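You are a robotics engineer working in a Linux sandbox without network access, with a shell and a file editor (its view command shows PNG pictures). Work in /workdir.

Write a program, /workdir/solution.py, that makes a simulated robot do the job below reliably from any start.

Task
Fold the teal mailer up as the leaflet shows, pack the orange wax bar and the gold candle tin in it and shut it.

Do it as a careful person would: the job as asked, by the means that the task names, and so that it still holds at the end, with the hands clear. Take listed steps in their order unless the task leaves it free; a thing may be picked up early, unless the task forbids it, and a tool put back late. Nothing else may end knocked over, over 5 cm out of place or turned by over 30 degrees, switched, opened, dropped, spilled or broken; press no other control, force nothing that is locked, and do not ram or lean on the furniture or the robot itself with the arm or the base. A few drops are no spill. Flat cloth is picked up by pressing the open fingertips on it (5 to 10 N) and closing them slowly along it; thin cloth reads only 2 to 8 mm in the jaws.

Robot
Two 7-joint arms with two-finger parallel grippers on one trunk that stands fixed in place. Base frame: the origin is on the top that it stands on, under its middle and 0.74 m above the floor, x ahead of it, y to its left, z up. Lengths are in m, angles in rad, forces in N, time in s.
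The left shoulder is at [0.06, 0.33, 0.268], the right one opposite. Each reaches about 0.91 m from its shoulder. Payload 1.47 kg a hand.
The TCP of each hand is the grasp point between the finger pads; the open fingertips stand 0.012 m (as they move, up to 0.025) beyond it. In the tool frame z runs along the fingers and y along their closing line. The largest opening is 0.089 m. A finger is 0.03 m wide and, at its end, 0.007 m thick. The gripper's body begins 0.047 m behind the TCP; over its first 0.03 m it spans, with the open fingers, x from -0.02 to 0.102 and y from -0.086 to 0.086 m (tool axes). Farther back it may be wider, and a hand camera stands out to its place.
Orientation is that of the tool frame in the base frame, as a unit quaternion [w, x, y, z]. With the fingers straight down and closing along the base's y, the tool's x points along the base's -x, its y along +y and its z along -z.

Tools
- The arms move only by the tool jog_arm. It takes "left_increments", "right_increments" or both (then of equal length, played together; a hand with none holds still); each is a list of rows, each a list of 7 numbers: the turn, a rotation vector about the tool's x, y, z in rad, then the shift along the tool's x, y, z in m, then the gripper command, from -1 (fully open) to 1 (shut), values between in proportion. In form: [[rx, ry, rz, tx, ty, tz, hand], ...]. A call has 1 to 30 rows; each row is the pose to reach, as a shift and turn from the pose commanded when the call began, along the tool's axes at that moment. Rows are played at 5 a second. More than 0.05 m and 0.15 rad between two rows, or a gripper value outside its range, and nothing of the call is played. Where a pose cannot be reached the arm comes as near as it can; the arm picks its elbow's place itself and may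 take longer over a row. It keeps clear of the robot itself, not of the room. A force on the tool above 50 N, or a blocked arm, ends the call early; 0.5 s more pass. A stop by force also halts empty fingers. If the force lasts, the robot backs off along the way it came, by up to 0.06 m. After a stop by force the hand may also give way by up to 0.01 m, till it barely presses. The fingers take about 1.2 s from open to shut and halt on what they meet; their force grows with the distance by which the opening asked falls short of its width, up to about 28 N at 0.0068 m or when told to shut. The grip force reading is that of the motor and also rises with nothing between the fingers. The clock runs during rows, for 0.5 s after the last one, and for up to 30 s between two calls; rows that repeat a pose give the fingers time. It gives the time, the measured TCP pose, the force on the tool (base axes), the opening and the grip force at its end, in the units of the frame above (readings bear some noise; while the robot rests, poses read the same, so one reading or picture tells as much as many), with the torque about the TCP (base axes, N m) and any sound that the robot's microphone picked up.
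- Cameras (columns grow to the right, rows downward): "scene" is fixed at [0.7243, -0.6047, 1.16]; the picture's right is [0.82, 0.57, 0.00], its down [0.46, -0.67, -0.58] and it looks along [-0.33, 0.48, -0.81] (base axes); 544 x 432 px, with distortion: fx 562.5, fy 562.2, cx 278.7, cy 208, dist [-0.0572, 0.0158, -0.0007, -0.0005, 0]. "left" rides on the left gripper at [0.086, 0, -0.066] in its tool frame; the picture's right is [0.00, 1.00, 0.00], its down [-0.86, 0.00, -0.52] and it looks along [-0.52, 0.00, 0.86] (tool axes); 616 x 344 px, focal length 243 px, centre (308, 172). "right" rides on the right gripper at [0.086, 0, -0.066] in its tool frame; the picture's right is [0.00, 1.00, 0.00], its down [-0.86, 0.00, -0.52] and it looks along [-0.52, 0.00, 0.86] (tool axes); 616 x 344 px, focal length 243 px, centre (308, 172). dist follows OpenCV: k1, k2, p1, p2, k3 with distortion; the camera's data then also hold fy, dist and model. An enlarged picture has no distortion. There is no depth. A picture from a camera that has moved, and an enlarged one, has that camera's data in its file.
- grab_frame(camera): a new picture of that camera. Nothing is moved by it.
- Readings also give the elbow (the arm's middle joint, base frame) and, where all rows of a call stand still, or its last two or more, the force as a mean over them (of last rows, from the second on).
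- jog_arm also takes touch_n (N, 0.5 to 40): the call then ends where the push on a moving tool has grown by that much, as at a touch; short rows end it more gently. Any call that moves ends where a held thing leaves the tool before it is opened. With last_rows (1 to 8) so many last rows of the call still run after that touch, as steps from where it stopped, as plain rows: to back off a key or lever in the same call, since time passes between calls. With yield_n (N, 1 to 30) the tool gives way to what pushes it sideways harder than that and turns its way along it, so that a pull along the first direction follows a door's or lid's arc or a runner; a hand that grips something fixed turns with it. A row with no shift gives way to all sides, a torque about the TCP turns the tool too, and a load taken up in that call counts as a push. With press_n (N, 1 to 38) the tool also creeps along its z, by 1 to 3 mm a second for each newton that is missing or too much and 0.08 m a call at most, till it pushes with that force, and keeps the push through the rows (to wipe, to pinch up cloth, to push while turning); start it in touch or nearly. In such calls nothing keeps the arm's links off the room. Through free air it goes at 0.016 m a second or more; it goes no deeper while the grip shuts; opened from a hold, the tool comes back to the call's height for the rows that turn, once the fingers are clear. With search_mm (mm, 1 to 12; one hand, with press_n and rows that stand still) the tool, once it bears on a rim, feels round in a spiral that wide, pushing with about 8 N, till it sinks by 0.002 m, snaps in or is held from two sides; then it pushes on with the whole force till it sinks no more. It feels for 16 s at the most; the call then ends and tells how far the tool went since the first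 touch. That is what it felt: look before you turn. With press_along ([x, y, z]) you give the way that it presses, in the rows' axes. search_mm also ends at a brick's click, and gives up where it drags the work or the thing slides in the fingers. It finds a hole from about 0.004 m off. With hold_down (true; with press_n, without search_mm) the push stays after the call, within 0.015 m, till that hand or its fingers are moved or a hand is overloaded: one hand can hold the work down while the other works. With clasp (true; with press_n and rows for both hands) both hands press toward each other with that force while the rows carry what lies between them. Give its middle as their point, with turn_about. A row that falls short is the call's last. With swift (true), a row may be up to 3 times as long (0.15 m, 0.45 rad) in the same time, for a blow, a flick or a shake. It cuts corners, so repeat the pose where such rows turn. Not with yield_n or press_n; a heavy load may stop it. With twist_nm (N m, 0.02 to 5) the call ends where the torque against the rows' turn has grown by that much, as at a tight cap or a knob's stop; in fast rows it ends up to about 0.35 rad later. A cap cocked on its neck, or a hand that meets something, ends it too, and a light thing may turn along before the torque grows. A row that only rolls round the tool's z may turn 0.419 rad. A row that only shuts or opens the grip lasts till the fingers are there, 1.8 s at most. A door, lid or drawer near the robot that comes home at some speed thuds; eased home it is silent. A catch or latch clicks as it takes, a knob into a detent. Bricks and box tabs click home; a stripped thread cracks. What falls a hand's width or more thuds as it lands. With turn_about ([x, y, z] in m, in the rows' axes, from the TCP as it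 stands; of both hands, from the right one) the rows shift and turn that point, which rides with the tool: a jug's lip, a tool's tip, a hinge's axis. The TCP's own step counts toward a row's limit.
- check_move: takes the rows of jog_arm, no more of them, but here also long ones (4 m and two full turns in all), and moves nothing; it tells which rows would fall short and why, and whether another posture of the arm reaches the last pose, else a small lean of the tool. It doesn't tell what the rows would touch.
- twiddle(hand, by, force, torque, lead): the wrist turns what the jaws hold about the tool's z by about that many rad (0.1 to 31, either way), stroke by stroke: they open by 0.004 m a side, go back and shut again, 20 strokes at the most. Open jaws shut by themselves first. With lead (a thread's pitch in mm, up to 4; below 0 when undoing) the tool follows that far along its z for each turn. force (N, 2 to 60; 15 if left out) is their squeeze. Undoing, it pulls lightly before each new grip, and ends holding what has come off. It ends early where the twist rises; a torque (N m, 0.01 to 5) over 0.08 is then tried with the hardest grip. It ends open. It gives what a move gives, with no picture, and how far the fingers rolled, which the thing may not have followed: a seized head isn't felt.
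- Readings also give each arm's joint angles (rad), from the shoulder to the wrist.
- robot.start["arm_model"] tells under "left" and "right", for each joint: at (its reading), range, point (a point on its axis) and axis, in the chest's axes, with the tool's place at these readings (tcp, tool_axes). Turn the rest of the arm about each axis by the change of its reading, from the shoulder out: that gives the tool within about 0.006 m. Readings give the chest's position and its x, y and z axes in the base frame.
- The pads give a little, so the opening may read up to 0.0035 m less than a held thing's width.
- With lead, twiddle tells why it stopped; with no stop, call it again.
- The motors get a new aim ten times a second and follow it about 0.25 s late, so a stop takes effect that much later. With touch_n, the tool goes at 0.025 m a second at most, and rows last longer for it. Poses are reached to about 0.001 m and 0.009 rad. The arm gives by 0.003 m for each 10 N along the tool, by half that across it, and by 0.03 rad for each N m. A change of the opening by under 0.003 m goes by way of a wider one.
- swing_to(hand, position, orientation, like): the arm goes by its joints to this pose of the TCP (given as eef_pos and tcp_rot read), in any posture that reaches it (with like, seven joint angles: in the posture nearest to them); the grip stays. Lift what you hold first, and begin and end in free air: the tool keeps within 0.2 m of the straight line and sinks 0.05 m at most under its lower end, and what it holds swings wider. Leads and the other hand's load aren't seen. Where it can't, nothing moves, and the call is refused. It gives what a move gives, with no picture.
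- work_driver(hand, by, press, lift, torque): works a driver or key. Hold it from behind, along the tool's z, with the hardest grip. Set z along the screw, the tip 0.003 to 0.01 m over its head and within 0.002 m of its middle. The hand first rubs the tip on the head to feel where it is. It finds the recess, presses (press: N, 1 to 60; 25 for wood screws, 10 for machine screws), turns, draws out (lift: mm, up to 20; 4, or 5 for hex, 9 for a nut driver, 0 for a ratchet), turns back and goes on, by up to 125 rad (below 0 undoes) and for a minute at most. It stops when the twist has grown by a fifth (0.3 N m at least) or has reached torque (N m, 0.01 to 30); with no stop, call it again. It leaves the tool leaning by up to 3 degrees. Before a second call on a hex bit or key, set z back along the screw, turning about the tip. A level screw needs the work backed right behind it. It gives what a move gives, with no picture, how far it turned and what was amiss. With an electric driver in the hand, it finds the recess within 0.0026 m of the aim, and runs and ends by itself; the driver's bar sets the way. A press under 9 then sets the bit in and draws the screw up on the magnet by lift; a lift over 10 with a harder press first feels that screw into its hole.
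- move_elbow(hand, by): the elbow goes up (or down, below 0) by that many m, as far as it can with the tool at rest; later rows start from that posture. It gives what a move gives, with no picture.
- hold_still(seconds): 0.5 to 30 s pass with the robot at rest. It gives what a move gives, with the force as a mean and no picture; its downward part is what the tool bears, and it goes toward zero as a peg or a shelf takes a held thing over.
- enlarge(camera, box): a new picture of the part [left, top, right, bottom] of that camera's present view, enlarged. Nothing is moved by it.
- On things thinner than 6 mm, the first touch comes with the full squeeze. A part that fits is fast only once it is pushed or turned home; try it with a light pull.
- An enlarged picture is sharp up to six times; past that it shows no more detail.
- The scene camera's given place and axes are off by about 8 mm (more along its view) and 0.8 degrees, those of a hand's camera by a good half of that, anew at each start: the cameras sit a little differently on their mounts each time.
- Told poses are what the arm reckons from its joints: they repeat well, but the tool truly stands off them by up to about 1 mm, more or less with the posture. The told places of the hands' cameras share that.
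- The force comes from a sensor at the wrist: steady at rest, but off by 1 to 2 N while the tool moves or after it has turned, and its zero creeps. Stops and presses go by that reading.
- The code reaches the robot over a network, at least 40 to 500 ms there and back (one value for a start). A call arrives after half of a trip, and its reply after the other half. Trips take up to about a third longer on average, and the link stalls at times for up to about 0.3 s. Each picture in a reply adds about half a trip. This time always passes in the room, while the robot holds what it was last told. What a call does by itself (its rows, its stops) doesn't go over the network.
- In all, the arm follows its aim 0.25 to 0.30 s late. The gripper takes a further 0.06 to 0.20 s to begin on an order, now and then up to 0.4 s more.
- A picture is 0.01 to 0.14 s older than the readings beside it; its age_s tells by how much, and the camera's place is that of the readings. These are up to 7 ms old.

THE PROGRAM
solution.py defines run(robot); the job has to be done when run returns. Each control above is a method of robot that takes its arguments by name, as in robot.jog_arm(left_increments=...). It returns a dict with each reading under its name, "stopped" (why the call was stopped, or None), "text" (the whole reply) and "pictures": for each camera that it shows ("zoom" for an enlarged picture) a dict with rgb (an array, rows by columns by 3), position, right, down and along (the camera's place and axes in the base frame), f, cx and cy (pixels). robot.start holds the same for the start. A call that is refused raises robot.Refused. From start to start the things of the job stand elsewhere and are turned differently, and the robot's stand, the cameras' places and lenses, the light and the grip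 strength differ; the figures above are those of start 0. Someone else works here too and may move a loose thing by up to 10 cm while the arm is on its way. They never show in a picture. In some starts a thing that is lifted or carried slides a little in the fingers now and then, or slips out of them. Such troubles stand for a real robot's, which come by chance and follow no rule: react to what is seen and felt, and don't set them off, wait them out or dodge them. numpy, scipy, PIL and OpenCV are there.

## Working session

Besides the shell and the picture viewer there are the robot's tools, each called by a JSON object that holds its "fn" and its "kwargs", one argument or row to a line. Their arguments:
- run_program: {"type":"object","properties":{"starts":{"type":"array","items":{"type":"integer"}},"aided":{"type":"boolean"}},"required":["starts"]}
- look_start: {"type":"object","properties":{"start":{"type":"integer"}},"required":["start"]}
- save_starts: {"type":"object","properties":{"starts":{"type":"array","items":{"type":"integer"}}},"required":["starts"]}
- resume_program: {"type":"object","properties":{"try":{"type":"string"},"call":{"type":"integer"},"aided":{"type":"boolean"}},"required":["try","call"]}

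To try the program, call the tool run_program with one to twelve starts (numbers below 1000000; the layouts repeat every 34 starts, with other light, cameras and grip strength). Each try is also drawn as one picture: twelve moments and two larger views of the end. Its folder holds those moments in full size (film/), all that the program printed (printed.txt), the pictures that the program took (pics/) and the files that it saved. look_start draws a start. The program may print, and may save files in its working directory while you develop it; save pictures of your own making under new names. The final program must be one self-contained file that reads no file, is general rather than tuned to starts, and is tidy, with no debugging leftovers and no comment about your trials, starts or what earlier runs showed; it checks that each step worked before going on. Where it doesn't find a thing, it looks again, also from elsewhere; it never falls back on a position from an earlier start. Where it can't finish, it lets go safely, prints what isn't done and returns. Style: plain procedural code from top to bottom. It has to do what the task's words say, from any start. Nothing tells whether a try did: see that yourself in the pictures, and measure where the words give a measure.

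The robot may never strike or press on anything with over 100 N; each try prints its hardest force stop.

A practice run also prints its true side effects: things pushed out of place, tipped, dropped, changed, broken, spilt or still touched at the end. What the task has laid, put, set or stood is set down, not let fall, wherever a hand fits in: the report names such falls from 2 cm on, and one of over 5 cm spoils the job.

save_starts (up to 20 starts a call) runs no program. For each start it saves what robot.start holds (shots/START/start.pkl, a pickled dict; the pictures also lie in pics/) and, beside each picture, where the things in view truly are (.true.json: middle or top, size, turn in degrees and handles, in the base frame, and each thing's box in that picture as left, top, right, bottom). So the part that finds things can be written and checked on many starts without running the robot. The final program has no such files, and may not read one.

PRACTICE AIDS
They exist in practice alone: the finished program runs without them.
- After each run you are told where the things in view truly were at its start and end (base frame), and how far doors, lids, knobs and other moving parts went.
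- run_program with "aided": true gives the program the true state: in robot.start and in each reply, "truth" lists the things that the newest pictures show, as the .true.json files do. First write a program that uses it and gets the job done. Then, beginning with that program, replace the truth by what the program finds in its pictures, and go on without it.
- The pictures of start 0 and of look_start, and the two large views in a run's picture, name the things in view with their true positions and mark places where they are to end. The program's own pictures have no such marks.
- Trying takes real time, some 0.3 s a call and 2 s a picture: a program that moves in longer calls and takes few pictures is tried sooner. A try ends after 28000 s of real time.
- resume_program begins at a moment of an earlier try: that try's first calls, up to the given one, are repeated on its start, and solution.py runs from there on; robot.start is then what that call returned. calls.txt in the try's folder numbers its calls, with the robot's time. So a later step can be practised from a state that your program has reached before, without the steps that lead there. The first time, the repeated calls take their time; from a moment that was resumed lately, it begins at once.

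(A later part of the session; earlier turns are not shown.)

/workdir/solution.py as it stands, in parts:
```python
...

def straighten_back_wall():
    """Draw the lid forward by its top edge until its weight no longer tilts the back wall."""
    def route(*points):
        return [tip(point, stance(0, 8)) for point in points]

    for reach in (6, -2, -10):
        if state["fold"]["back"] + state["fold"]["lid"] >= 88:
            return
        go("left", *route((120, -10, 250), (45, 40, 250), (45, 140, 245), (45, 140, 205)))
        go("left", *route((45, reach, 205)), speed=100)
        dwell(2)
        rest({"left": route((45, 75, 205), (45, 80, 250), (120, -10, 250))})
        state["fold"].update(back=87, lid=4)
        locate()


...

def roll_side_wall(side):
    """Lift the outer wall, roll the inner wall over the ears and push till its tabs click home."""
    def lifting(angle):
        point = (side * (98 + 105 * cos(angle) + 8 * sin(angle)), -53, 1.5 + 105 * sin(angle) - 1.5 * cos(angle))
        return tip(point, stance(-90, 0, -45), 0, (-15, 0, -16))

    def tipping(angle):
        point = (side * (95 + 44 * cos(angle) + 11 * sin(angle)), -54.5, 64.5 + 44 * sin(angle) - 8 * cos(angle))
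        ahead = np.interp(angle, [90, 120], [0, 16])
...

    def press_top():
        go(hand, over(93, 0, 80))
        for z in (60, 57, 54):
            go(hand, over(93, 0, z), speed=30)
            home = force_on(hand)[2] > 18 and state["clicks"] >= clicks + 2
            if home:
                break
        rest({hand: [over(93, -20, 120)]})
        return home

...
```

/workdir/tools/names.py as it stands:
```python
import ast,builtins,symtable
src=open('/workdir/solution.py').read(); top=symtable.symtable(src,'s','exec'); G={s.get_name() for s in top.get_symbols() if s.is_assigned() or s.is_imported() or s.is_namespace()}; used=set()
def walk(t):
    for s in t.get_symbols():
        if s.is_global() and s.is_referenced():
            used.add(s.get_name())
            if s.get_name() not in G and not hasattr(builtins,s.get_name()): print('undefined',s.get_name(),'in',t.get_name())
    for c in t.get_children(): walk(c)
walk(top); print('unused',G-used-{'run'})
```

```bash
cd /workdir && cp final_081.py solution.py; for d in runs/083_*; do echo $d; awk '/^== 5/,/^== END/' $d/say.txt | grep -E 'straighten|roll_side|press_top|fit|TROUBLE|END' | sed -E 's/^[0-9]+ +([0-9]+s )?//; s/roll_side_wa/r/; s/straighten_b/s/; s/press_top/p/; s/\([^)]*\) d\([^)]*\) //; s/!!.*click.*/CLICK/' | cut -c1-110 | head -40 | tr '\n' ';' | tr -s ' '; echo; done
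```

```text
runs/083_start265
== 5 rll call 169 edge 402.0 F=89 B=75 fe-=89 fe+=86 be-=82 be+=90 lid=2 M(366 -135 2 92 0) bar(63 193 9 125 0;fit 0.85 err(-1.2 -0.1 -0.2) front=93 lid=2 back=74;s L | ;s L | F=92 B=92 lid=15 tk=3 M(370 -134 5 89 3) ;s hold_still | ;s L | F=89 B=88 lid=4 M(370 -134 2 90 0) ;fit 0.83 err(-1.0 -0.1 -0.3) front=93 lid=5 back=87;s L | tk=1 ;s L | ;s L | ;r L | ;r L | B=86 fe+=90 o+=90 t+=81 i+=9 ;r L | t+=98 i+=50 ;r L e(-8 -1 3) Fl(-14 -2 1) Fr(12 1 0) | t+=73 i+=100 M(370 -127 2 89 0) ;r L e(-9 -0 4) Fl(-14 -2 -0) Fr(13 2 0) | t+=71 i+=110 ;r L e(-10 -1 4) Fl(-17 -2 -0) Fr(16 2 -0) | M(369 -125 3 89 1) ;r L | t+=80 i+=99 M(370 -134 2 90 0) ;r L | ;p L | ;p L e(-2 -1 6) Fl(2 3 13) | t+=88 i+=92 CLICK;p L e(-2 -1 9) Fl(4 4 17) | t+=93 i+=88 ;p L e(-2 -2 12) Fl(6 7 24) | ;p L | ;p swing_to left | ;== END call 195 F=90 B=86 fe-=88 fe+=90 be-=82 be+=90 o+=90 t+=93 i+=86 lid=4 M(370 -134 2 90 0) bar(63 193 9 ;
runs/083_start266
== 5 rll call 155 edge 352.0 F=90 B=75 fe-=87 fe+=85 be-=84 be+=88 M(315 -135 2 93 0) bar(171 291 9 -64 0) tin;fit 0.93 err(-0.1 1.0 0.1) front=95 lid=-3 back=77;s L | ;s L | F=92 B=92 lid=16 tk=4 M(320 -135 4 90 3) ;s hold_still | ;s L g60.5 | F=90 B=87 lid=4 M(320 -135 2 90 0) ;fit 0.92 err(-0.8 0.4 -0.2) front=95 lid=3 back=89;s L | tk=1 ;s L | ;s L | ;r L | B=86 ;r L | fe+=90 be+=89 o+=89 t+=80 i+=9 ;r L | t+=95 i+=53 ;r L e(-6 -1 3) Fl(-11 -0 1) Fr(10 0 -0) | t+=70 i+=109 M(320 -130 2 89 0) ;r L e(-8 -0 4) Fl(-14 -1 -0) Fr(14 1 -0) | M(320 -128 3 89 1) ;r L e(-11 0 4) Fl(-18 -2 -1) Fr(17 2 0) | t+=71 M(320 -126 4 89 1) ;r L | t+=78 i+=101 M(320 -135 2 90 0) ;r L | ;p L | ;p L e(-1 -0 6) Fl(3 2 13) | t+=88 i+=92 CLICK;p L e(-2 -1 8) Fl(4 5 18) | t+=93 i+=87 ;p L g72.8 | ;p swing_to left | ;== END call 180 F=90 B=85 fe-=87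 fe+=90 be-=84 be+=90 o+=90 t+=92 i+=87 lid=4 M(320 -135 2 90 0) bar(171 291 9;
runs/083_start269
== 5 rll call 146 edge 402.0 F=90 B=74 fe-=86 fe+=86 be-=84 be+=89 M(365 -135 2 93 0) bar(159 237 9 5 0) tin(2;fit 0.88 err(0.1 -0.2 0.2) lid=-3 be-=87 back=74;s L | ;s L | F=92 B=92 lid=16 tk=3 M(369 -135 5 90 3) ;s hold_still | ;s L | F=89 B=87 lid=4 M(369 -135 2 90 1) ;fit 0.88 err(-0.3 -0.2 -0.0) lid=5 back=85;s L | tk=1 ;s L | ;s L | ;r L | ;r L | fe+=90 o+=90 t+=82 i+=9 ;r L | t+=98 i+=50 ;r L e(-6 0 3) Fl(-8 -1 1) Fr(10 3 -0) | t+=70 i+=108 M(369 -130 2 89 0) ;r L e(-8 1 3) Fl(-13 -1 -0) Fr(14 3 -0) | M(369 -128 3 90 1) ;r L e(-10 1 4) Fl(-16 -1 -1) Fr(17 3 0) | t+=71 M(369 -126 4 89 1) ;r L e(-12 1 4) Fl(-19 -2 -1) Fr(20 4 0) | M(369 -124 5 89 2) ;r L | t+=79 i+=100 M(369 -135 2 90 0) ;r L | ;p L | ;p L e(-1 -1 6) Fl(3 3 14) | t+=88 i+=92 CLICK;p L e(-1 -1 9) Fl(4 5 17) | t+=92 i+=89 ;p L e(-2 -1 12) Fl(6 7 23) | t+=94 i+=86 ;p L | ;p swing_to left | ;== END call 173 F=90 B=85 fe-=86 fe+=90 be-=84 be+=90 o+=90 t+=93 i+=87 lid=4 M(369 -134 2 90 0) bar(159 237 9;
runs/083_start272
== 5 rll call 143 edge 403.0 F=90 B=74 fe-=87 fe+=86 be-=82 be+=89 lid=7 M(367 -137 2 94 0) bar(48 105 9 20 0);fit 0.87 err(0.3 0.9 -1.0) lid=3 back=76;s L | ;s L | F=92 B=92 lid=16 M(371 -137 4 90 3) ;s hold_still | ;s L g74.3 | F=90 B=89 lid=8 M(370 -137 2 91 1) ;fit 0.83 err(0.0 0.6 -1.0) lid=5 back=90;s L | ;s L | B=85 ;s L | ;r L | ;r L | fe+=89 o+=88 t+=83 i+=9 ;r L | t+=95 i+=53 ;r L e(-7 1 3) Fl(-11 -0 0) Fr(12 -0 0) | t+=71 i+=104 M(370 -131 3 90 1) ;r L e(-8 1 3) Fl(-13 -1 -0) Fr(13 0 0) | i+=110 ;r L e(-10 1 4) Fl(-16 -1 -1) Fr(15 1 0) | M(370 -128 4 90 1) ;r L e(-12 1 4) Fl(-19 -2 -1) Fr(19 1 1) | M(370 -126 5 90 1) ;r L | t+=79 i+=101 M(370 -137 2 91 1) ;r L | ;p L | ;p L e(-1 -0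 7) Fl(3 3 13) | o+=90 t+=86 i+=94 CLICK;p L e(-1 -1 9) Fl(5 5 17) | t+=92 i+=88 ;p L e(-1 -1 12) Fl(7 7 24) | t+=94 i+=86 ;p L | ;p swing_to left | ;== END call 170 F=90 B=85 fe-=87 fe+=90 be-=82 be+=90 o+=90 t+=93 i+=86 lid=7 M(370 -137 2 91 0) bar(48 105 9 ;
```

```bash
cd /workdir && tools/mk final && python tools/names.py && cp solution.py final_084.py && diff final_081.py final_084.py; wc solution.py
```

```text
unused set()
889c889,892
<     """Draw the lid forward by its top edge until its weight no longer tilts the back wall."""
---
>     """Draw the lid forward by its top edge until its weight no longer tilts the back wall.
> 
>     Then nudge it back to upright, since the wing of a lid that leans forward is in the side wall's way.
>     """
895c898
<             return
---
>             break
901a905,907
>     go("left", *route((120, -10, 250), (45, 0, 250), (45, 0, 205)))
>     go("left", *route((45, 40, 205)), speed=30)
>     rest({"left": route((45, 10, 205), (120, -10, 250))})
 1377  7832 62237 solution.py
```

{"fn": "run_program", "kwargs": {
  "starts": [273,274,275,276,277,278,279,280,281,282,283,284]
}}

```text
start 273: the program ran to its end; ended at 642 s after 354 calls; force stops 0; side effects: none; picture: runs/084_start273/film.png
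truly, at the start (base frame, m): teal mailer middle [0.181, -0.077, 0.002], turned 122.0 degrees; teal mailer inside top [0.178, -0.079, 0.003], turned 122.0 degrees; teal mailer left front ear middle [0.318, -0.132, 0.002], turned to -0.0 degrees (shut 90.0, open 0.0); teal mailer left inner wall middle [0.287, -0.245, 0.002], turned to 0.0 degrees (shut 90.0, open 0.0); teal mailer left wall top middle [0.269, -0.216, 0.002], turned to 0.0 degrees (shut 90.0, open 0.0); teal mailer left outer wall middle [0.25, -0.187, 0.002], turned to 0.0 degrees (shut 90.0, open 0.0); teal mailer front wall middle [0.255, -0.03, 0.002], turned to 0.0 degrees (shut 90.0, open 0.0); teal mailer left back ear middle [0.172, -0.224, 0.002], turned to 0.0 degrees (shut 90.0, open 0.0); teal mailer right front ear middle [0.19, 0.071, 0.002], turned to -0.0 degrees (shut 90.0, open 0.0); teal mailer back wall middle [0.106, -0.124, 0.002], turned to -0.0 degrees (shut 90.0, open 0.0); teal mailer right outer wall middle [0.112, 0.033, 0.002], turned to -0.0 degrees (shut 90.0, open 0.0); teal mailer left lid wing middle [0.092, -0.263, 0.002], turned to 0.0 degrees (shut 90.0, open 0.0)
truly, at the end (base frame, m): teal mailer right wall top middle [0.342, 0.059, 0.064], turned to 92.8 degrees (shut 90.0, open 0.0); teal mailer left wall top middle [0.338, -0.132, 0.064], turned to 92.3 degrees (shut 90.0, open 0.0); teal mailer right outer wall middle [0.342, 0.062, 0.033], turned to 89.6 degrees (shut 90.0, open 0.0); teal mailer right lid wing middle [0.341, 0.05, 0.039], turned to 90.9 degrees (shut 90.0, open 0.0); teal mailer right inner wall middle [0.342, 0.055, 0.033], turned to 86.5 degrees (shut 90.0, open 0.0); teal mailer left outer wall middle [0.337, -0.135, 0.033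], turned to 89.6 degrees (shut 90.0, open 0.0); teal mailer left lid wing middle [0.337, -0.124, 0.039], turned to 89.0 degrees (shut 90.0, open 0.0); teal mailer left inner wall middle [0.338, -0.128, 0.033], turned to 87.0 degrees (shut 90.0, open 0.0); teal mailer lid middle [0.339, -0.037, 0.062], turned to 91.2 degrees (shut 90.0, open 0.0); teal mailer front wall middle [0.397, -0.038, 0.033], turned to 89.1 degrees (shut 90.0, open 0.0); teal mailer back wall middle [0.284, -0.035, 0.033], turned to 91.2 degrees (shut 90.0, open 0.0); thumb nut middle [0.293, -0.515, 0.008], turned -90.0 degrees; vent pipe middle [0.208, -0.522, 0.039], turned -90.0 degrees; pipe rack middle [0.208, -0.55, 0.01], turned 90.0 degrees; vent pipe middle [0.208, -0.578, 0.039], turned -90.0 degrees
truly, parts that move: teal mailer left front ear turns from 90 (shut) to 0 (open) degrees: -0 at the start, -10.2 to 145.2 on the way, 89.5 at the end; teal mailer left inner wall turns from 90 (shut) to 0 (open) degrees: 0 at the start, 0 to 108.7 on the way, 87 at the end; teal mailer left wall top turns from 90 (shut) to 0 (open) degrees: 0 at the start, 0 to 97.7 on the way, 92.3 at the end; teal mailer left outer wall turns from 90 (shut) to 0 (open) degrees: 0 at the start, 0 to 90.4 on the way, 89.6 at the end; teal mailer front wall turns from 90 (shut) to 0 (open) degrees: 0 at the start, 0 to 139.9 on the way, 89.1 at the end; teal mailer left back ear turns from 90 (shut) to 0 (open) degrees: 0 at the start, -31.8 to 141.5 on the way, 89.5 at the end; teal mailer right front ear turns from 90 (shut) to 0 (open) degrees: -0 at the start, -10.2 to 147.4 on the way, 89.5 at the end; teal mailer back wall turns from 90 (shut) to 0 (open) degrees: -0 at the start, -1.3 to 149.2 on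 the way, 91.2 at the end
The mailer is folded, packed and shut.

start 274: the program ran to its end; ended at 699 s after 318 calls; force stops 0; side effects: none; picture: runs/084_start274/film.png
truly, at the start (base frame, m): teal mailer middle [0.217, -0.103, 0.002], turned 83.0 degrees; orange wax bar middle [0.299, 0.221, 0.009], turned -103.0 degrees; teal mailer inside top [0.213, -0.102, 0.003], turned 83.0 degrees; gold candle tin middle [0.195, 0.329, 0.01], turned -84.0 degrees; teal mailer front wall middle [0.305, -0.113, 0.002], turned to 0.0 degrees (shut 90.0, open 0.0); teal mailer right front ear middle [0.318, 0.006, 0.002], turned to -0.0 degrees (shut 90.0, open 0.0); teal mailer left front ear middle [0.289, -0.232, 0.002], turned to -0.0 degrees (shut 90.0, open 0.0); teal mailer right outer wall middle [0.233, 0.026, 0.002], turned to -0.0 degrees (shut 90.0, open 0.0); teal mailer right wall top middle [0.237, 0.061, 0.002], turned to 0.0 degrees (shut 90.0, open 0.0); teal mailer right inner wall middle [0.242, 0.095, 0.002], turned to 0.0 degrees (shut 90.0, open 0.0); teal mailer left outer wall middle [0.202, -0.232, 0.002], turned to 0.0 degrees (shut 90.0, open 0.0); teal mailer back wall middle [0.13, -0.092, 0.002], turned to -0.0 degrees (shut 90.0, open 0.0); teal mailer left wall top middle [0.198, -0.266, 0.002], turned to 0.0 degrees (shut 90.0, open 0.0); teal mailer right back ear middle [0.146, 0.027, 0.002], turned to 0.0 degrees (shut 90.0, open 0.0); teal mailer left inner wall middle [0.193, -0.3, 0.002], turned to 0.0 degrees (shut 90.0, open 0.0); teal mailer left back ear middle [0.117, -0.211, 0.002], turned to 0.0 degrees (shut 90.0, open 0.0)
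truly, at the end (base frame, m): teal mailer right wall top middle [0.348, 0.061, 0.064], turned to 91.7 degrees (shut 90.0, open 0.0); teal mailer left wall top middle [0.346, -0.13, 0.064], turned to 92.2 degrees (shut 90.0, open 0.0); teal mailer right outer wall middle [0.348, 0.064, 0.033], turned to 89.6 degrees (shut 90.0, open 0.0); teal mailer right lid wing middle [0.347, 0.052, 0.039], turned to 90.4 degrees (shut 90.0, open 0.0); teal mailer right inner wall middle [0.348, 0.057, 0.033], turned to 87.7 degrees (shut 90.0, open 0.0); teal mailer left outer wall middle [0.346, -0.133, 0.033], turned to 89.6 degrees (shut 90.0, open 0.0); teal mailer left lid wing middle [0.345, -0.122, 0.039], turned to 89.4 degrees (shut 90.0, open 0.0); teal mailer left inner wall middle [0.346, -0.126, 0.033], turned to 87.2 degrees (shut 90.0, open 0.0); teal mailer lid middle [0.347, -0.035, 0.062], turned to 91.2 degrees (shut 90.0, open 0.0); teal mailer front wall middle [0.404, -0.035, 0.033], turned to 89.1 degrees (shut 90.0, open 0.0); teal mailer back wall middle [0.291, -0.034, 0.033], turned to 91.2 degrees (shut 90.0, open 0.0); thumb nut middle [0.293, -0.515, 0.008], turned -90.0 degrees; vent pipe middle [0.208, -0.522, 0.039], turned -90.0 degrees; pipe rack middle [0.208, -0.55, 0.01], turned 90.0 degrees
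truly, parts that move: teal mailer front wall turns from 90 (shut) to 0 (open) degrees: 0 at the start, 0 to 143.4 on the way, 89.1 at the end; teal mailer right front ear turns from 90 (shut) to 0 (open) degrees: -0 at the start, -19 to 151.4 on the way, 89.5 at the end; teal mailer left front ear turns from 90 (shut) to 0 (open) degrees: -0 at the start, -19 to 149.6 on the way, 89.5 at the end; teal mailer right outer wall turns from 90 (shut) to 0 (open) degrees: -0 at the start, -0.1 to 90.5 on the way, 89.6 at the end; teal mailer right wall top turns from 90 (shut) to 0 (open) degrees: 0 at the start, 0 to 93.7 on the way, 91.7 at the end; teal mailer right inner wall turns from 90 (shut) to 0 (open) degrees: 0 at the start, 0 to 109.5 on the way, 87.7 at the end; teal mailer left outer wall turns from 90 (shut) to 0 (open) degrees: 0 at the start, 0 to 90.4 on the way, 89.6 at the end; teal mailer back wall turns from 90 (shut) to 0 (open) degrees: -0 at the start, -1.4 to 147.8 on the way, 91.2 at the end
The mailer is folded, packed and shut.

start 275: the program ran to its end; ended at 692 s after 329 calls; force stops 0; side effects: none; picture: runs/084_start275/film.png
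truly, at the start (base frame, m): teal mailer middle [0.203, -0.082, 0.002], turned 89.0 degrees; orange wax bar middle [0.259, 0.335, 0.009], turned -96.0 degrees; teal mailer inside top [0.199, -0.082, 0.003], turned 89.0 degrees; gold candle tin middle [0.138, 0.22, 0.01], turned 99.0 degrees; teal mailer front wall middle [0.291, -0.084, 0.002], turned to 0.0 degrees (shut 90.0, open 0.0); teal mailer right front ear middle [0.292, 0.036, 0.002], turned to -0.0 degrees (shut 90.0, open 0.0); teal mailer left front ear middle [0.288, -0.204, 0.002], turned to -0.0 degrees (shut 90.0, open 0.0); teal mailer right outer wall middle [0.206, 0.048, 0.002], turned to -0.0 degrees (shut 90.0, open 0.0)
truly, at the end (base frame, m): teal mailer right wall top middle [0.353, 0.058, 0.065], turned to 89.6 degrees (shut 90.0, open 0.0); teal mailer left wall top middle [0.339, -0.132, 0.065], turned to 90.7 degrees (shut 90.0, open 0.0); teal mailer right outer wall middle [0.354, 0.061, 0.033], turned to 89.6 degrees (shut 90.0, open 0.0); teal mailer right lid wing middle [0.352, 0.05, 0.039], turned to 90.9 degrees (shut 90.0, open 0.0); teal mailer right inner wall middle [0.353, 0.054, 0.034], turned to 89.7 degrees (shut 90.0, open 0.0); teal mailer left outer wall middle [0.339, -0.135, 0.033], turned to 89.6 degrees (shut 90.0, open 0.0); teal mailer left lid wing middle [0.339, -0.123, 0.039], turned to 90.1 degrees (shut 90.0, open 0.0); teal mailer left inner wall middle [0.339, -0.128, 0.033], turned to 88.7 degrees (shut 90.0, open 0.0); teal mailer lid middle [0.346, -0.037, 0.062], turned to 91.2 degrees (shut 90.0, open 0.0); teal mailer front wall middle [0.403, -0.041, 0.033], turned to 89.1 degrees (shut 90.0, open 0.0); teal mailer tuck flap middle [0.4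, -0.041, 0.032], turned to 88.4 degrees (shut 90.0, open 0.0); teal mailer back wall middle [0.291, -0.033, 0.033], turned to 91.2 degrees (shut 90.0, open 0.0); thumb nut middle [0.293, -0.465, 0.008], turned -90.0 degrees; vent pipe middle [0.208, -0.472, 0.039], turned -90.0 degrees; pipe rack middle [0.208, -0.5, 0.01], turned 90.0 degrees; vent pipe middle [0.208, -0.528, 0.039], turned -90.0 degrees
truly, parts that move: teal mailer front wall turns from 90 (shut) to 0 (open) degrees: 0 at the start, 0 to 142.4 on the way, 89.1 at the end; teal mailer right front ear turns from 90 (shut) to 0 (open) degrees: -0 at the start, -16.4 to 147.7 on the way, 89.5 at the end; teal mailer left front ear turns from 90 (shut) to 0 (open) degrees: -0 at the start, -16.4 to 147.6 on the way, 89.5 at the end; teal mailer right outer wall turns from 90 (shut) to 0 (open) degrees: -0 at the start, -0.1 to 90.5 on the way, 89.6 at the end; teal mailer left outer wall turns from 90 (shut) to 0 (open) degrees: 0 at the start, 0 to 90.4 on the way, 89.6 at the end; teal mailer left wall top turns from 90 (shut) to 0 (open) degrees: 0 at the start, 0 to 93.1 on the way, 90.7 at the end; teal mailer left inner wall turns from 90 (shut) to 0 (open) degrees: 0 at the start, 0 to 109.6 on the way, 88.7 at the end; teal mailer left back ear turns from 90 (shut) to 0 (open) degrees: 0 at the start, -28.6 to 146.4 on the way, 89.5 at the end
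The mailer is folded, packed and shut.

start 276: the program ran to its end; ended at 557 s after 324 calls; force stops 0; side effects: none; picture: runs/084_start276/film.png
truly, at the start (base frame, m): teal mailer middle [0.262, -0.079, 0.002], turned 94.0 degrees; orange wax bar middle [0.176, 0.265, 0.009], turned -58.0 degrees; teal mailer inside top [0.258, -0.079, 0.003], turned 94.0 degrees; gold candle tin middle [0.28, 0.234, 0.01], turned 70.0 degrees; teal mailer front wall middle [0.35, -0.073, 0.002], turned to 0.0 degrees (shut 90.0, open 0.0); teal mailer left front ear middle [0.356, -0.193, 0.002], turned to -0.0 degrees (shut 90.0, open 0.0); teal mailer right front ear middle [0.341, 0.046, 0.002], turned to -0.0 degrees (shut 90.0, open 0.0); teal mailer left outer wall middle [0.27, -0.209, 0.002], turned to 0.0 degrees (shut 90.0, open 0.0); teal mailer left wall top middle [0.273, -0.244, 0.002], turned to 0.0 degrees (shut 90.0, open 0.0); teal mailer left inner wall middle [0.275, -0.278, 0.002], turned to 0.0 degrees (shut 90.0, open 0.0); teal mailer right outer wall middle [0.254, 0.051, 0.002], turned to -0.0 degrees (shut 90.0, open 0.0); teal mailer right wall top middle [0.251, 0.086, 0.002], turned to 0.0 degrees (shut 90.0, open 0.0); teal mailer back wall middle [0.174, -0.085, 0.002], turned to -0.0 degrees (shut 90.0, open 0.0); teal mailer left back ear middle [0.183, -0.204, 0.002], turned to 0.0 degrees (shut 90.0, open 0.0); teal mailer right inner wall middle [0.249, 0.12, 0.002], turned to 0.0 degrees (shut 90.0, open 0.0); teal mailer lid middle [0.088, -0.09, 0.002], turned to -0.0 degrees (shut 90.0, open 0.0)
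truly, at the end (base frame, m): teal mailer right wall top middle [0.347, 0.057, 0.064], turned to 92.6 degrees (shut 90.0, open 0.0); teal mailer left wall top middle [0.345, -0.133, 0.064], turned to 92.6 degrees (shut 90.0, open 0.0); teal mailer right outer wall middle [0.348, 0.061, 0.033], turned to 89.6 degrees (shut 90.0, open 0.0); teal mailer left outer wall middle [0.345, -0.136, 0.033], turned to 89.6 degrees (shut 90.0, open 0.0); teal mailer left lid wing middle [0.344, -0.125, 0.039], turned to 89.1 degrees (shut 90.0, open 0.0); teal mailer right lid wing middle [0.347, 0.049, 0.039], turned to 89.4 degrees (shut 90.0, open 0.0); teal mailer right inner wall middle [0.347, 0.053, 0.033], turned to 86.7 degrees (shut 90.0, open 0.0); teal mailer left inner wall middle [0.345, -0.129, 0.033], turned to 86.8 degrees (shut 90.0, open 0.0); teal mailer lid middle [0.346, -0.038, 0.062], turned to 91.2 degrees (shut 90.0, open 0.0); teal mailer front wall middle [0.403, -0.039, 0.033], turned to 89.1 degrees (shut 90.0, open 0.0); teal mailer back wall middle [0.291, -0.037, 0.033], turned to 91.2 degrees (shut 90.0, open 0.0); thumb nut middle [0.293, -0.515, 0.008], turned -90.0 degrees; vent pipe middle [0.208, -0.522, 0.039], turned -90.0 degrees; pipe rack middle [0.208, -0.55, 0.01], turned 90.0 degrees
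truly, parts that move: teal mailer front wall turns from 90 (shut) to 0 (open) degrees: 0 at the start, 0 to 141.6 on the way, 89.1 at the end; teal mailer left front ear turns from 90 (shut) to 0 (open) degrees: -0 at the start, -13.8 to 150 on the way, 89.5 at the end; teal mailer right front ear turns from 90 (shut) to 0 (open) degrees: -0 at the start, -13.8 to 149.8 on the way, 89.5 at the end; teal mailer left outer wall turns from 90 (shut) to 0 (open) degrees: 0 at the start, 0 to 90.3 on the way, 89.6 at the end; teal mailer left wall top turns from 90 (shut) to 0 (open) degrees: 0 at the start, 0 to 98.6 on the way, 92.6 at the end; teal mailer left inner wall turns from 90 (shut) to 0 (open) degrees: 0 at the start, 0 to 108.8 on the way, 86.8 at the end; teal mailer right outer wall turns from 90 (shut) to 0 (open) degrees: -0 at the start, -0.1 to 90.4 on the way, 89.6 at the end; teal mailer right wall top turns from 90 (shut) to 0 (open) degrees: 0 at the start, 0 to 99.1 on the way, 92.6 at the end
The mailer is folded, packed and shut.

start 277: the program ran to its end; ended at 693 s after 321 calls; force stops 0; side effects: none; picture: runs/084_start277/film.png
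truly, at the start (base frame, m): teal mailer middle [0.247, -0.039, 0.002], turned 86.0 degrees; orange wax bar middle [0.118, 0.197, 0.009], turned -126.0 degrees; teal mailer inside top [0.243, -0.039, 0.003], turned 86.0 degrees; gold candle tin middle [0.239, 0.288, 0.01], turned 115.0 degrees; teal mailer front wall middle [0.335, -0.045, 0.002], turned to 0.0 degrees (shut 90.0, open 0.0); teal mailer right front ear middle [0.342, 0.075, 0.002], turned to -0.0 degrees (shut 90.0, open 0.0); teal mailer left front ear middle [0.326, -0.165, 0.002], turned to -0.0 degrees (shut 90.0, open 0.0); teal mailer right outer wall middle [0.256, 0.09, 0.002], turned to -0.0 degrees (shut 90.0, open 0.0); teal mailer right wall top middle [0.258, 0.125, 0.002], turned to 0.0 degrees (shut 90.0, open 0.0); teal mailer left outer wall middle [0.239, -0.169, 0.002], turned to 0.0 degrees (shut 90.0, open 0.0); teal mailer right inner wall middle [0.26, 0.159, 0.002], turned to 0.0 degrees (shut 90.0, open 0.0); teal mailer left wall top middle [0.236, -0.204, 0.002], turned to 0.0 degrees (shut 90.0, open 0.0); teal mailer back wall middle [0.159, -0.034, 0.002], turned to -0.0 degrees (shut 90.0, open 0.0); teal mailer left inner wall middle [0.234, -0.238, 0.002], turned to 0.0 degrees (shut 90.0, open 0.0); teal mailer right back ear middle [0.169, 0.086, 0.002], turned to 0.0 degrees (shut 90.0, open 0.0); teal mailer left back ear middle [0.153, -0.153, 0.002], turned to 0.0 degrees (shut 90.0, open 0.0)
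truly, at the end (base frame, m): teal mailer right wall top middle [0.348, 0.059, 0.064], turned to 92.5 degrees (shut 90.0, open 0.0); teal mailer left wall top middle [0.345, -0.132, 0.064], turned to 92.8 degrees (shut 90.0, open 0.0); teal mailer right outer wall middle [0.348, 0.062, 0.033], turned to 89.6 degrees (shut 90.0, open 0.0); teal mailer right lid wing middle [0.347, 0.049, 0.039], turned to 92.7 degrees (shut 90.0, open 0.0); teal mailer right inner wall middle [0.348, 0.055, 0.033], turned to 86.8 degrees (shut 90.0, open 0.0); teal mailer left outer wall middle [0.345, -0.135, 0.033], turned to 89.6 degrees (shut 90.0, open 0.0); teal mailer left lid wing middle [0.344, -0.123, 0.039], turned to 91.4 degrees (shut 90.0, open 0.0); teal mailer left inner wall middle [0.345, -0.128, 0.033], turned to 86.5 degrees (shut 90.0, open 0.0); teal mailer lid middle [0.346, -0.037, 0.062], turned to 91.2 degrees (shut 90.0, open 0.0); teal mailer front wall middle [0.404, -0.038, 0.033], turned to 89.1 degrees (shut 90.0, open 0.0); teal mailer back wall middle [0.291, -0.036, 0.033], turned to 91.2 degrees (shut 90.0, open 0.0); thumb nut middle [0.293, -0.515, 0.008], turned -90.0 degrees; vent pipe middle [0.208, -0.522, 0.039], turned -90.0 degrees; pipe rack middle [0.208, -0.55, 0.01], turned 90.0 degrees
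truly, parts that move: teal mailer front wall turns from 90 (shut) to 0 (open) degrees: 0 at the start, 0 to 140.8 on the way, 89.1 at the end; teal mailer right front ear turns from 90 (shut) to 0 (open) degrees: -0 at the start, -12.1 to 150.6 on the way, 89.5 at the end; teal mailer left front ear turns from 90 (shut) to 0 (open) degrees: -0 at the start, -12.1 to 147.4 on the way, 89.5 at the end; teal mailer right outer wall turns from 90 (shut) to 0 (open) degrees: -0 at the start, -0 to 90.4 on the way, 89.6 at the end; teal mailer right wall top turns from 90 (shut) to 0 (open) degrees: 0 at the start, 0 to 97.7 on the way, 92.5 at the end; teal mailer left outer wall turns from 90 (shut) to 0 (open) degrees: 0 at the start, 0 to 90.2 on the way, 89.6 at the end; teal mailer right inner wall turns from 90 (shut) to 0 (open) degrees: 0 at the start, 0 to 109.5 on the way, 86.8 at the end; teal mailer left wall top turns from 90 (shut) to 0 (open) degrees: 0 at the start, 0 to 98 on the way, 92.8 at the end
The mailer is folded, packed and shut.

start 278: the program ran to its end; ended at 543 s after 325 calls; force stops 0; side effects: none; picture: runs/084_start278/film.png
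truly, at the start (base frame, m): teal mailer middle [0.23, -0.027, 0.002], turned 98.0 degrees; teal mailer inside top [0.226, -0.028, 0.003], turned 98.0 degrees; gold candle tin middle [0.208, 0.32, 0.01], turned -18.0 degrees; teal mailer right inner wall middle [0.203, 0.17, 0.002], turned to 0.0 degrees (shut 90.0, open 0.0); teal mailer front wall middle [0.317, -0.015, 0.002], turned to 0.0 degrees (shut 90.0, open 0.0); teal mailer right front ear middle [0.3, 0.103, 0.002], turned to -0.0 degrees (shut 90.0, open 0.0); teal mailer right wall top middle [0.208, 0.136, 0.002], turned to 0.0 degrees (shut 90.0, open 0.0); teal mailer left front ear middle [0.333, -0.134, 0.002], turned to -0.0 degrees (shut 90.0, open 0.0); teal mailer right outer wall middle [0.212, 0.101, 0.002], turned to -0.0 degrees (shut 90.0, open 0.0); teal mailer left outer wall middle [0.248, -0.156, 0.002], turned to 0.0 degrees (shut 90.0, open 0.0); teal mailer back wall middle [0.143, -0.04, 0.002], turned to -0.0 degrees (shut 90.0, open 0.0); teal mailer right back ear middle [0.128, 0.079, 0.002], turned to 0.0 degrees (shut 90.0, open 0.0); teal mailer left wall top middle [0.253, -0.191, 0.002], turned to 0.0 degrees (shut 90.0, open 0.0); teal mailer left inner wall middle [0.258, -0.225, 0.002], turned to 0.0 degrees (shut 90.0, open 0.0); teal mailer left back ear middle [0.161, -0.158, 0.002], turned to 0.0 degrees (shut 90.0, open 0.0)
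truly, at the end (base frame, m): teal mailer right wall top middle [0.352, 0.057, 0.064], turned to 92.8 degrees (shut 90.0, open 0.0); teal mailer left wall top middle [0.346, -0.133, 0.064], turned to 92.6 degrees (shut 90.0, open 0.0); teal mailer right outer wall middle [0.352, 0.06, 0.033], turned to 89.6 degrees (shut 90.0, open 0.0); teal mailer right lid wing middle [0.351, 0.049, 0.039], turned to 89.0 degrees (shut 90.0, open 0.0); teal mailer left outer wall middle [0.346, -0.136, 0.033], turned to 89.6 degrees (shut 90.0, open 0.0); teal mailer left lid wing middle [0.345, -0.125, 0.039], turned to 89.5 degrees (shut 90.0, open 0.0); teal mailer right inner wall middle [0.352, 0.053, 0.033], turned to 86.6 degrees (shut 90.0, open 0.0); teal mailer left inner wall middle [0.346, -0.129, 0.033], turned to 86.7 degrees (shut 90.0, open 0.0); teal mailer lid middle [0.349, -0.038, 0.062], turned to 91.2 degrees (shut 90.0, open 0.0); teal mailer front wall middle [0.406, -0.04, 0.033], turned to 89.1 degrees (shut 90.0, open 0.0); teal mailer tuck flap middle [0.403, -0.04, 0.032], turned to 88.4 degrees (shut 90.0, open 0.0); teal mailer back wall middle [0.293, -0.036, 0.033], turned to 91.2 degrees (shut 90.0, open 0.0); thumb nut middle [0.293, -0.515, 0.008], turned -90.0 degrees; pipe rack middle [0.208, -0.55, 0.01], turned 90.0 degrees
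truly, parts that move: teal mailer right inner wall turns from 90 (shut) to 0 (open) degrees: 0 at the start, 0 to 109.4 on the way, 86.6 at the end; teal mailer front wall turns from 90 (shut) to 0 (open) degrees: 0 at the start, 0 to 141.6 on the way, 89.1 at the end; teal mailer right front ear turns from 90 (shut) to 0 (open) degrees: -0 at the start, -13.9 to 150.4 on the way, 89.5 at the end; teal mailer right wall top turns from 90 (shut) to 0 (open) degrees: 0 at the start, 0 to 98.2 on the way, 92.8 at the end; teal mailer left front ear turns from 90 (shut) to 0 (open) degrees: -0 at the start, -13.9 to 148.3 on the way, 89.5 at the end; teal mailer right outer wall turns from 90 (shut) to 0 (open) degrees: -0 at the start, -0.1 to 90.5 on the way, 89.6 at the end; teal mailer left outer wall turns from 90 (shut) to 0 (open) degrees: 0 at the start, 0 to 90.4 on the way, 89.6 at the end; teal mailer back wall turns from 90 (shut) to 0 (open) degrees: -0 at the start, -1.3 to 148.2 on the way, 91.2 at the end
The mailer is folded, packed and shut.

start 279: the program ran to its end; ended at 624 s after 341 calls; force stops 0; side effects: none; picture: runs/084_start279/film.png
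truly, at the start (base frame, m): teal mailer middle [0.202, -0.067, 0.002], turned 68.0 degrees; orange wax bar middle [0.062, 0.224, 0.009], turned -45.0 degrees; teal mailer inside top [0.199, -0.066, 0.003], turned 68.0 degrees; gold candle tin middle [0.223, 0.341, 0.01], turned 115.0 degrees; teal mailer right front ear middle [0.327, 0.012, 0.002], turned to -0.0 degrees (shut 90.0, open 0.0); teal mailer right inner wall middle [0.276, 0.118, 0.002], turned to 0.0 degrees (shut 90.0, open 0.0); teal mailer right wall top middle [0.264, 0.086, 0.002], turned to 0.0 degrees (shut 90.0, open 0.0); teal mailer right outer wall middle [0.251, 0.053, 0.002], turned to -0.0 degrees (shut 90.0, open 0.0); teal mailer front wall middle [0.284, -0.1, 0.002], turned to 0.0 degrees (shut 90.0, open 0.0); teal mailer right back ear middle [0.166, 0.076, 0.002], turned to 0.0 degrees (shut 90.0, open 0.0)
truly, at the end (base frame, m): teal mailer right wall top middle [0.295, 0.059, 0.065], turned to 87.4 degrees (shut 90.0, open 0.0); teal mailer left wall top middle [0.292, -0.132, 0.065], turned to 89.4 degrees (shut 90.0, open 0.0); teal mailer right outer wall middle [0.295, 0.062, 0.033], turned to 89.6 degrees (shut 90.0, open 0.0); teal mailer left outer wall middle [0.292, -0.135, 0.033], turned to 89.6 degrees (shut 90.0, open 0.0); teal mailer right lid wing middle [0.294, 0.051, 0.039], turned to 89.5 degrees (shut 90.0, open 0.0); teal mailer left lid wing middle [0.291, -0.124, 0.039], turned to 89.4 degrees (shut 90.0, open 0.0); teal mailer right inner wall middle [0.295, 0.055, 0.034], turned to 91.9 degrees (shut 90.0, open 0.0); teal mailer left inner wall middle [0.292, -0.128, 0.034], turned to 89.9 degrees (shut 90.0, open 0.0); teal mailer lid middle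 [0.293, -0.036, 0.062], turned to 91.2 degrees (shut 90.0, open 0.0); teal mailer front wall middle [0.35, -0.037, 0.033], turned to 89.1 degrees (shut 90.0, open 0.0); teal mailer back wall middle [0.237, -0.035, 0.033], turned to 91.2 degrees (shut 90.0, open 0.0); thumb nut middle [0.243, -0.465, 0.008], turned -90.0 degrees; vent pipe middle [0.158, -0.472, 0.039], turned -90.0 degrees; pipe rack middle [0.158, -0.5, 0.01], turned 90.0 degrees; vent pipe middle [0.158, -0.528, 0.039], turned -90.0 degrees
truly, parts that move: teal mailer right front ear turns from 90 (shut) to 0 (open) degrees: -0 at the start, -18.2 to 150.2 on the way, 89.5 at the end; teal mailer right inner wall turns from 90 (shut) to 0 (open) degrees: 0 at the start, 0 to 109.8 on the way, 91.9 at the end; teal mailer right wall top turns from 90 (shut) to 0 (open) degrees: 0 at the start, 0 to 89.3 on the way, 87.4 at the end; teal mailer right outer wall turns from 90 (shut) to 0 (open) degrees: -0 at the start, -0.1 to 90.5 on the way, 89.6 at the end; teal mailer front wall turns from 90 (shut) to 0 (open) degrees: 0 at the start, 0 to 143.1 on the way, 89.1 at the end; teal mailer right back ear turns from 90 (shut) to 0 (open) degrees: 0 at the start, -25.2 to 155.3 on the way, 89.5 at the end; teal mailer left front ear turns from 90 (shut) to 0 (open) degrees: -0 at the start, -18.2 to 149.4 on the way, 89.5 at the end; teal mailer left outer wall turns from 90 (shut) to 0 (open) degrees: 0 at the start, 0 to 90.4 on the way, 89.6 at the end
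The mailer is folded, packed and shut.

start 280: the program ran to its end; ended at 604 s after 353 calls; force stops 0; side effects: none; picture: runs/084_start280/film.png
truly, at the start (base frame, m): teal mailer middle [0.225, -0.05, 0.002], turned 82.0 degrees; orange wax bar middle [0.365, 0.164, 0.009], turned -101.0 degrees; teal mailer inside top [0.221, -0.05, 0.003], turned 82.0 degrees; gold candle tin middle [0.23, 0.331, 0.01], turned -83.0 degrees; teal mailer right inner wall middle [0.253, 0.147, 0.002], turned to 0.0 degrees (shut 90.0, open 0.0); teal mailer right front ear middle [0.328, 0.056, 0.002], turned to -0.0 degrees (shut 90.0, open 0.0); teal mailer right wall top middle [0.248, 0.113, 0.002], turned to 0.0 degrees (shut 90.0, open 0.0); teal mailer front wall middle [0.311, -0.063, 0.002], turned to 0.0 degrees (shut 90.0, open 0.0); teal mailer right outer wall middle [0.243, 0.079, 0.002], turned to -0.0 degrees (shut 90.0, open 0.0); teal mailer left front ear middle [0.293, -0.181, 0.002], turned to -0.0 degrees (shut 90.0, open 0.0); teal mailer right back ear middle [0.156, 0.081, 0.002], turned to 0.0 degrees (shut 90.0, open 0.0)
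truly, at the end (base frame, m): teal mailer right wall top middle [0.342, 0.056, 0.065], turned to 87.5 degrees (shut 90.0, open 0.0); teal mailer left wall top middle [0.339, -0.134, 0.065], turned to 89.5 degrees (shut 90.0, open 0.0); teal mailer right outer wall middle [0.342, 0.059, 0.033], turned to 89.6 degrees (shut 90.0, open 0.0); teal mailer right lid wing middle [0.341, 0.048, 0.039], turned to 90.2 degrees (shut 90.0, open 0.0); teal mailer left outer wall middle [0.339, -0.138, 0.033], turned to 89.6 degrees (shut 90.0, open 0.0); teal mailer right inner wall middle [0.342, 0.052, 0.034], turned to 91.8 degrees (shut 90.0, open 0.0); teal mailer left lid wing middle [0.338, -0.127, 0.039], turned to 89.0 degrees (shut 90.0, open 0.0); teal mailer left inner wall middle [0.339, -0.131, 0.034], turned to 89.9 degrees (shut 90.0, open 0.0); teal mailer lid middle [0.34, -0.039, 0.062], turned to 91.2 degrees (shut 90.0, open 0.0); teal mailer front wall middle [0.398, -0.04, 0.033], turned to 89.1 degrees (shut 90.0, open 0.0); teal mailer back wall middle [0.285, -0.038, 0.033], turned to 91.2 degrees (shut 90.0, open 0.0); thumb nut middle [0.293, -0.515, 0.008], turned -90.0 degrees; vent pipe middle [0.208, -0.522, 0.039], turned -90.0 degrees; pipe rack middle [0.208, -0.55, 0.01], turned 90.0 degrees
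truly, parts that move: teal mailer right inner wall turns from 90 (shut) to 0 (open) degrees: 0 at the start, 0 to 109.5 on the way, 91.8 at the end; teal mailer right front ear turns from 90 (shut) to 0 (open) degrees: -0 at the start, -17.5 to 148.6 on the way, 89.5 at the end; teal mailer right wall top turns from 90 (shut) to 0 (open) degrees: 0 at the start, 0 to 90.2 on the way, 87.5 at the end; teal mailer front wall turns from 90 (shut) to 0 (open) degrees: 0 at the start, 0 to 142.8 on the way, 89.1 at the end; teal mailer right outer wall turns from 90 (shut) to 0 (open) degrees: -0 at the start, -0.1 to 90.5 on the way, 89.6 at the end; teal mailer left front ear turns from 90 (shut) to 0 (open) degrees: -0 at the start, -17.5 to 148.5 on the way, 89.5 at the end; teal mailer right back ear turns from 90 (shut) to 0 (open) degrees: 0 at the start, -28.1 to 157.1 on the way, 89.5 at the end; teal mailer left wall top turns from 90 (shut) to 0 (open) degrees: 0 at the start, 0 to 91.5 on the way, 89.5 at the end
The mailer is folded, packed and shut.

start 281: the program ran to its end; ended at 562 s after 334 calls; force stops 0; side effects: none; picture: runs/084_start281/film.png
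truly, at the start (base frame, m): teal mailer middle [0.214, -0.101, 0.002], turned 92.0 degrees; orange wax bar middle [0.116, 0.17, 0.009], turned 42.0 degrees; teal mailer inside top [0.21, -0.101, 0.003], turned 92.0 degrees; gold candle tin middle [0.242, 0.221, 0.01], turned 159.0 degrees; teal mailer left front ear middle [0.305, -0.217, 0.002], turned to -0.0 degrees (shut 90.0, open 0.0); teal mailer front wall middle [0.302, -0.097, 0.002], turned to 0.0 degrees (shut 90.0, open 0.0); teal mailer right front ear middle [0.296, 0.023, 0.002], turned to -0.0 degrees (shut 90.0, open 0.0); teal mailer right inner wall middle [0.207, 0.098, 0.002], turned to 0.0 degrees (shut 90.0, open 0.0); teal mailer left outer wall middle [0.219, -0.231, 0.002], turned to 0.0 degrees (shut 90.0, open 0.0); teal mailer right wall top middle [0.208, 0.064, 0.002], turned to 0.0 degrees (shut 90.0, open 0.0); teal mailer left wall top middle [0.221, -0.265, 0.002], turned to 0.0 degrees (shut 90.0, open 0.0); teal mailer left inner wall middle [0.222, -0.3, 0.002], turned to 0.0 degrees (shut 90.0, open 0.0); teal mailer right outer wall middle [0.209, 0.029, 0.002], turned to -0.0 degrees (shut 90.0, open 0.0); teal mailer left back ear middle [0.132, -0.224, 0.002], turned to 0.0 degrees (shut 90.0, open 0.0); teal mailer back wall middle [0.126, -0.104, 0.002], turned to -0.0 degrees (shut 90.0, open 0.0)
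truly, at the end (base frame, m): teal mailer right wall top middle [0.344, 0.059, 0.065], turned to 90.7 degrees (shut 90.0, open 0.0); teal mailer left wall top middle [0.341, -0.132, 0.064], turned to 91.9 degrees (shut 90.0, open 0.0); teal mailer right outer wall middle [0.344, 0.062, 0.033], turned to 89.6 degrees (shut 90.0, open 0.0); teal mailer right lid wing middle [0.343, 0.051, 0.039], turned to 89.1 degrees (shut 90.0, open 0.0); teal mailer left outer wall middle [0.341, -0.135, 0.033], turned to 89.6 degrees (shut 90.0, open 0.0); teal mailer right inner wall middle [0.344, 0.055, 0.033], turned to 88.6 degrees (shut 90.0, open 0.0); teal mailer left lid wing middle [0.34, -0.123, 0.039], turned to 90.0 degrees (shut 90.0, open 0.0); teal mailer left inner wall middle [0.341, -0.128, 0.033], turned to 87.4 degrees (shut 90.0, open 0.0); teal mailer lid middle [0.342, -0.036, 0.062], turned to 91.2 degrees (shut 90.0, open 0.0); teal mailer front wall middle [0.399, -0.037, 0.033], turned to 89.1 degrees (shut 90.0, open 0.0); teal mailer back wall middle [0.287, -0.036, 0.033], turned to 91.2 degrees (shut 90.0, open 0.0); thumb nut middle [0.293, -0.515, 0.008], turned -90.0 degrees; pipe rack middle [0.208, -0.55, 0.01], turned 90.0 degrees
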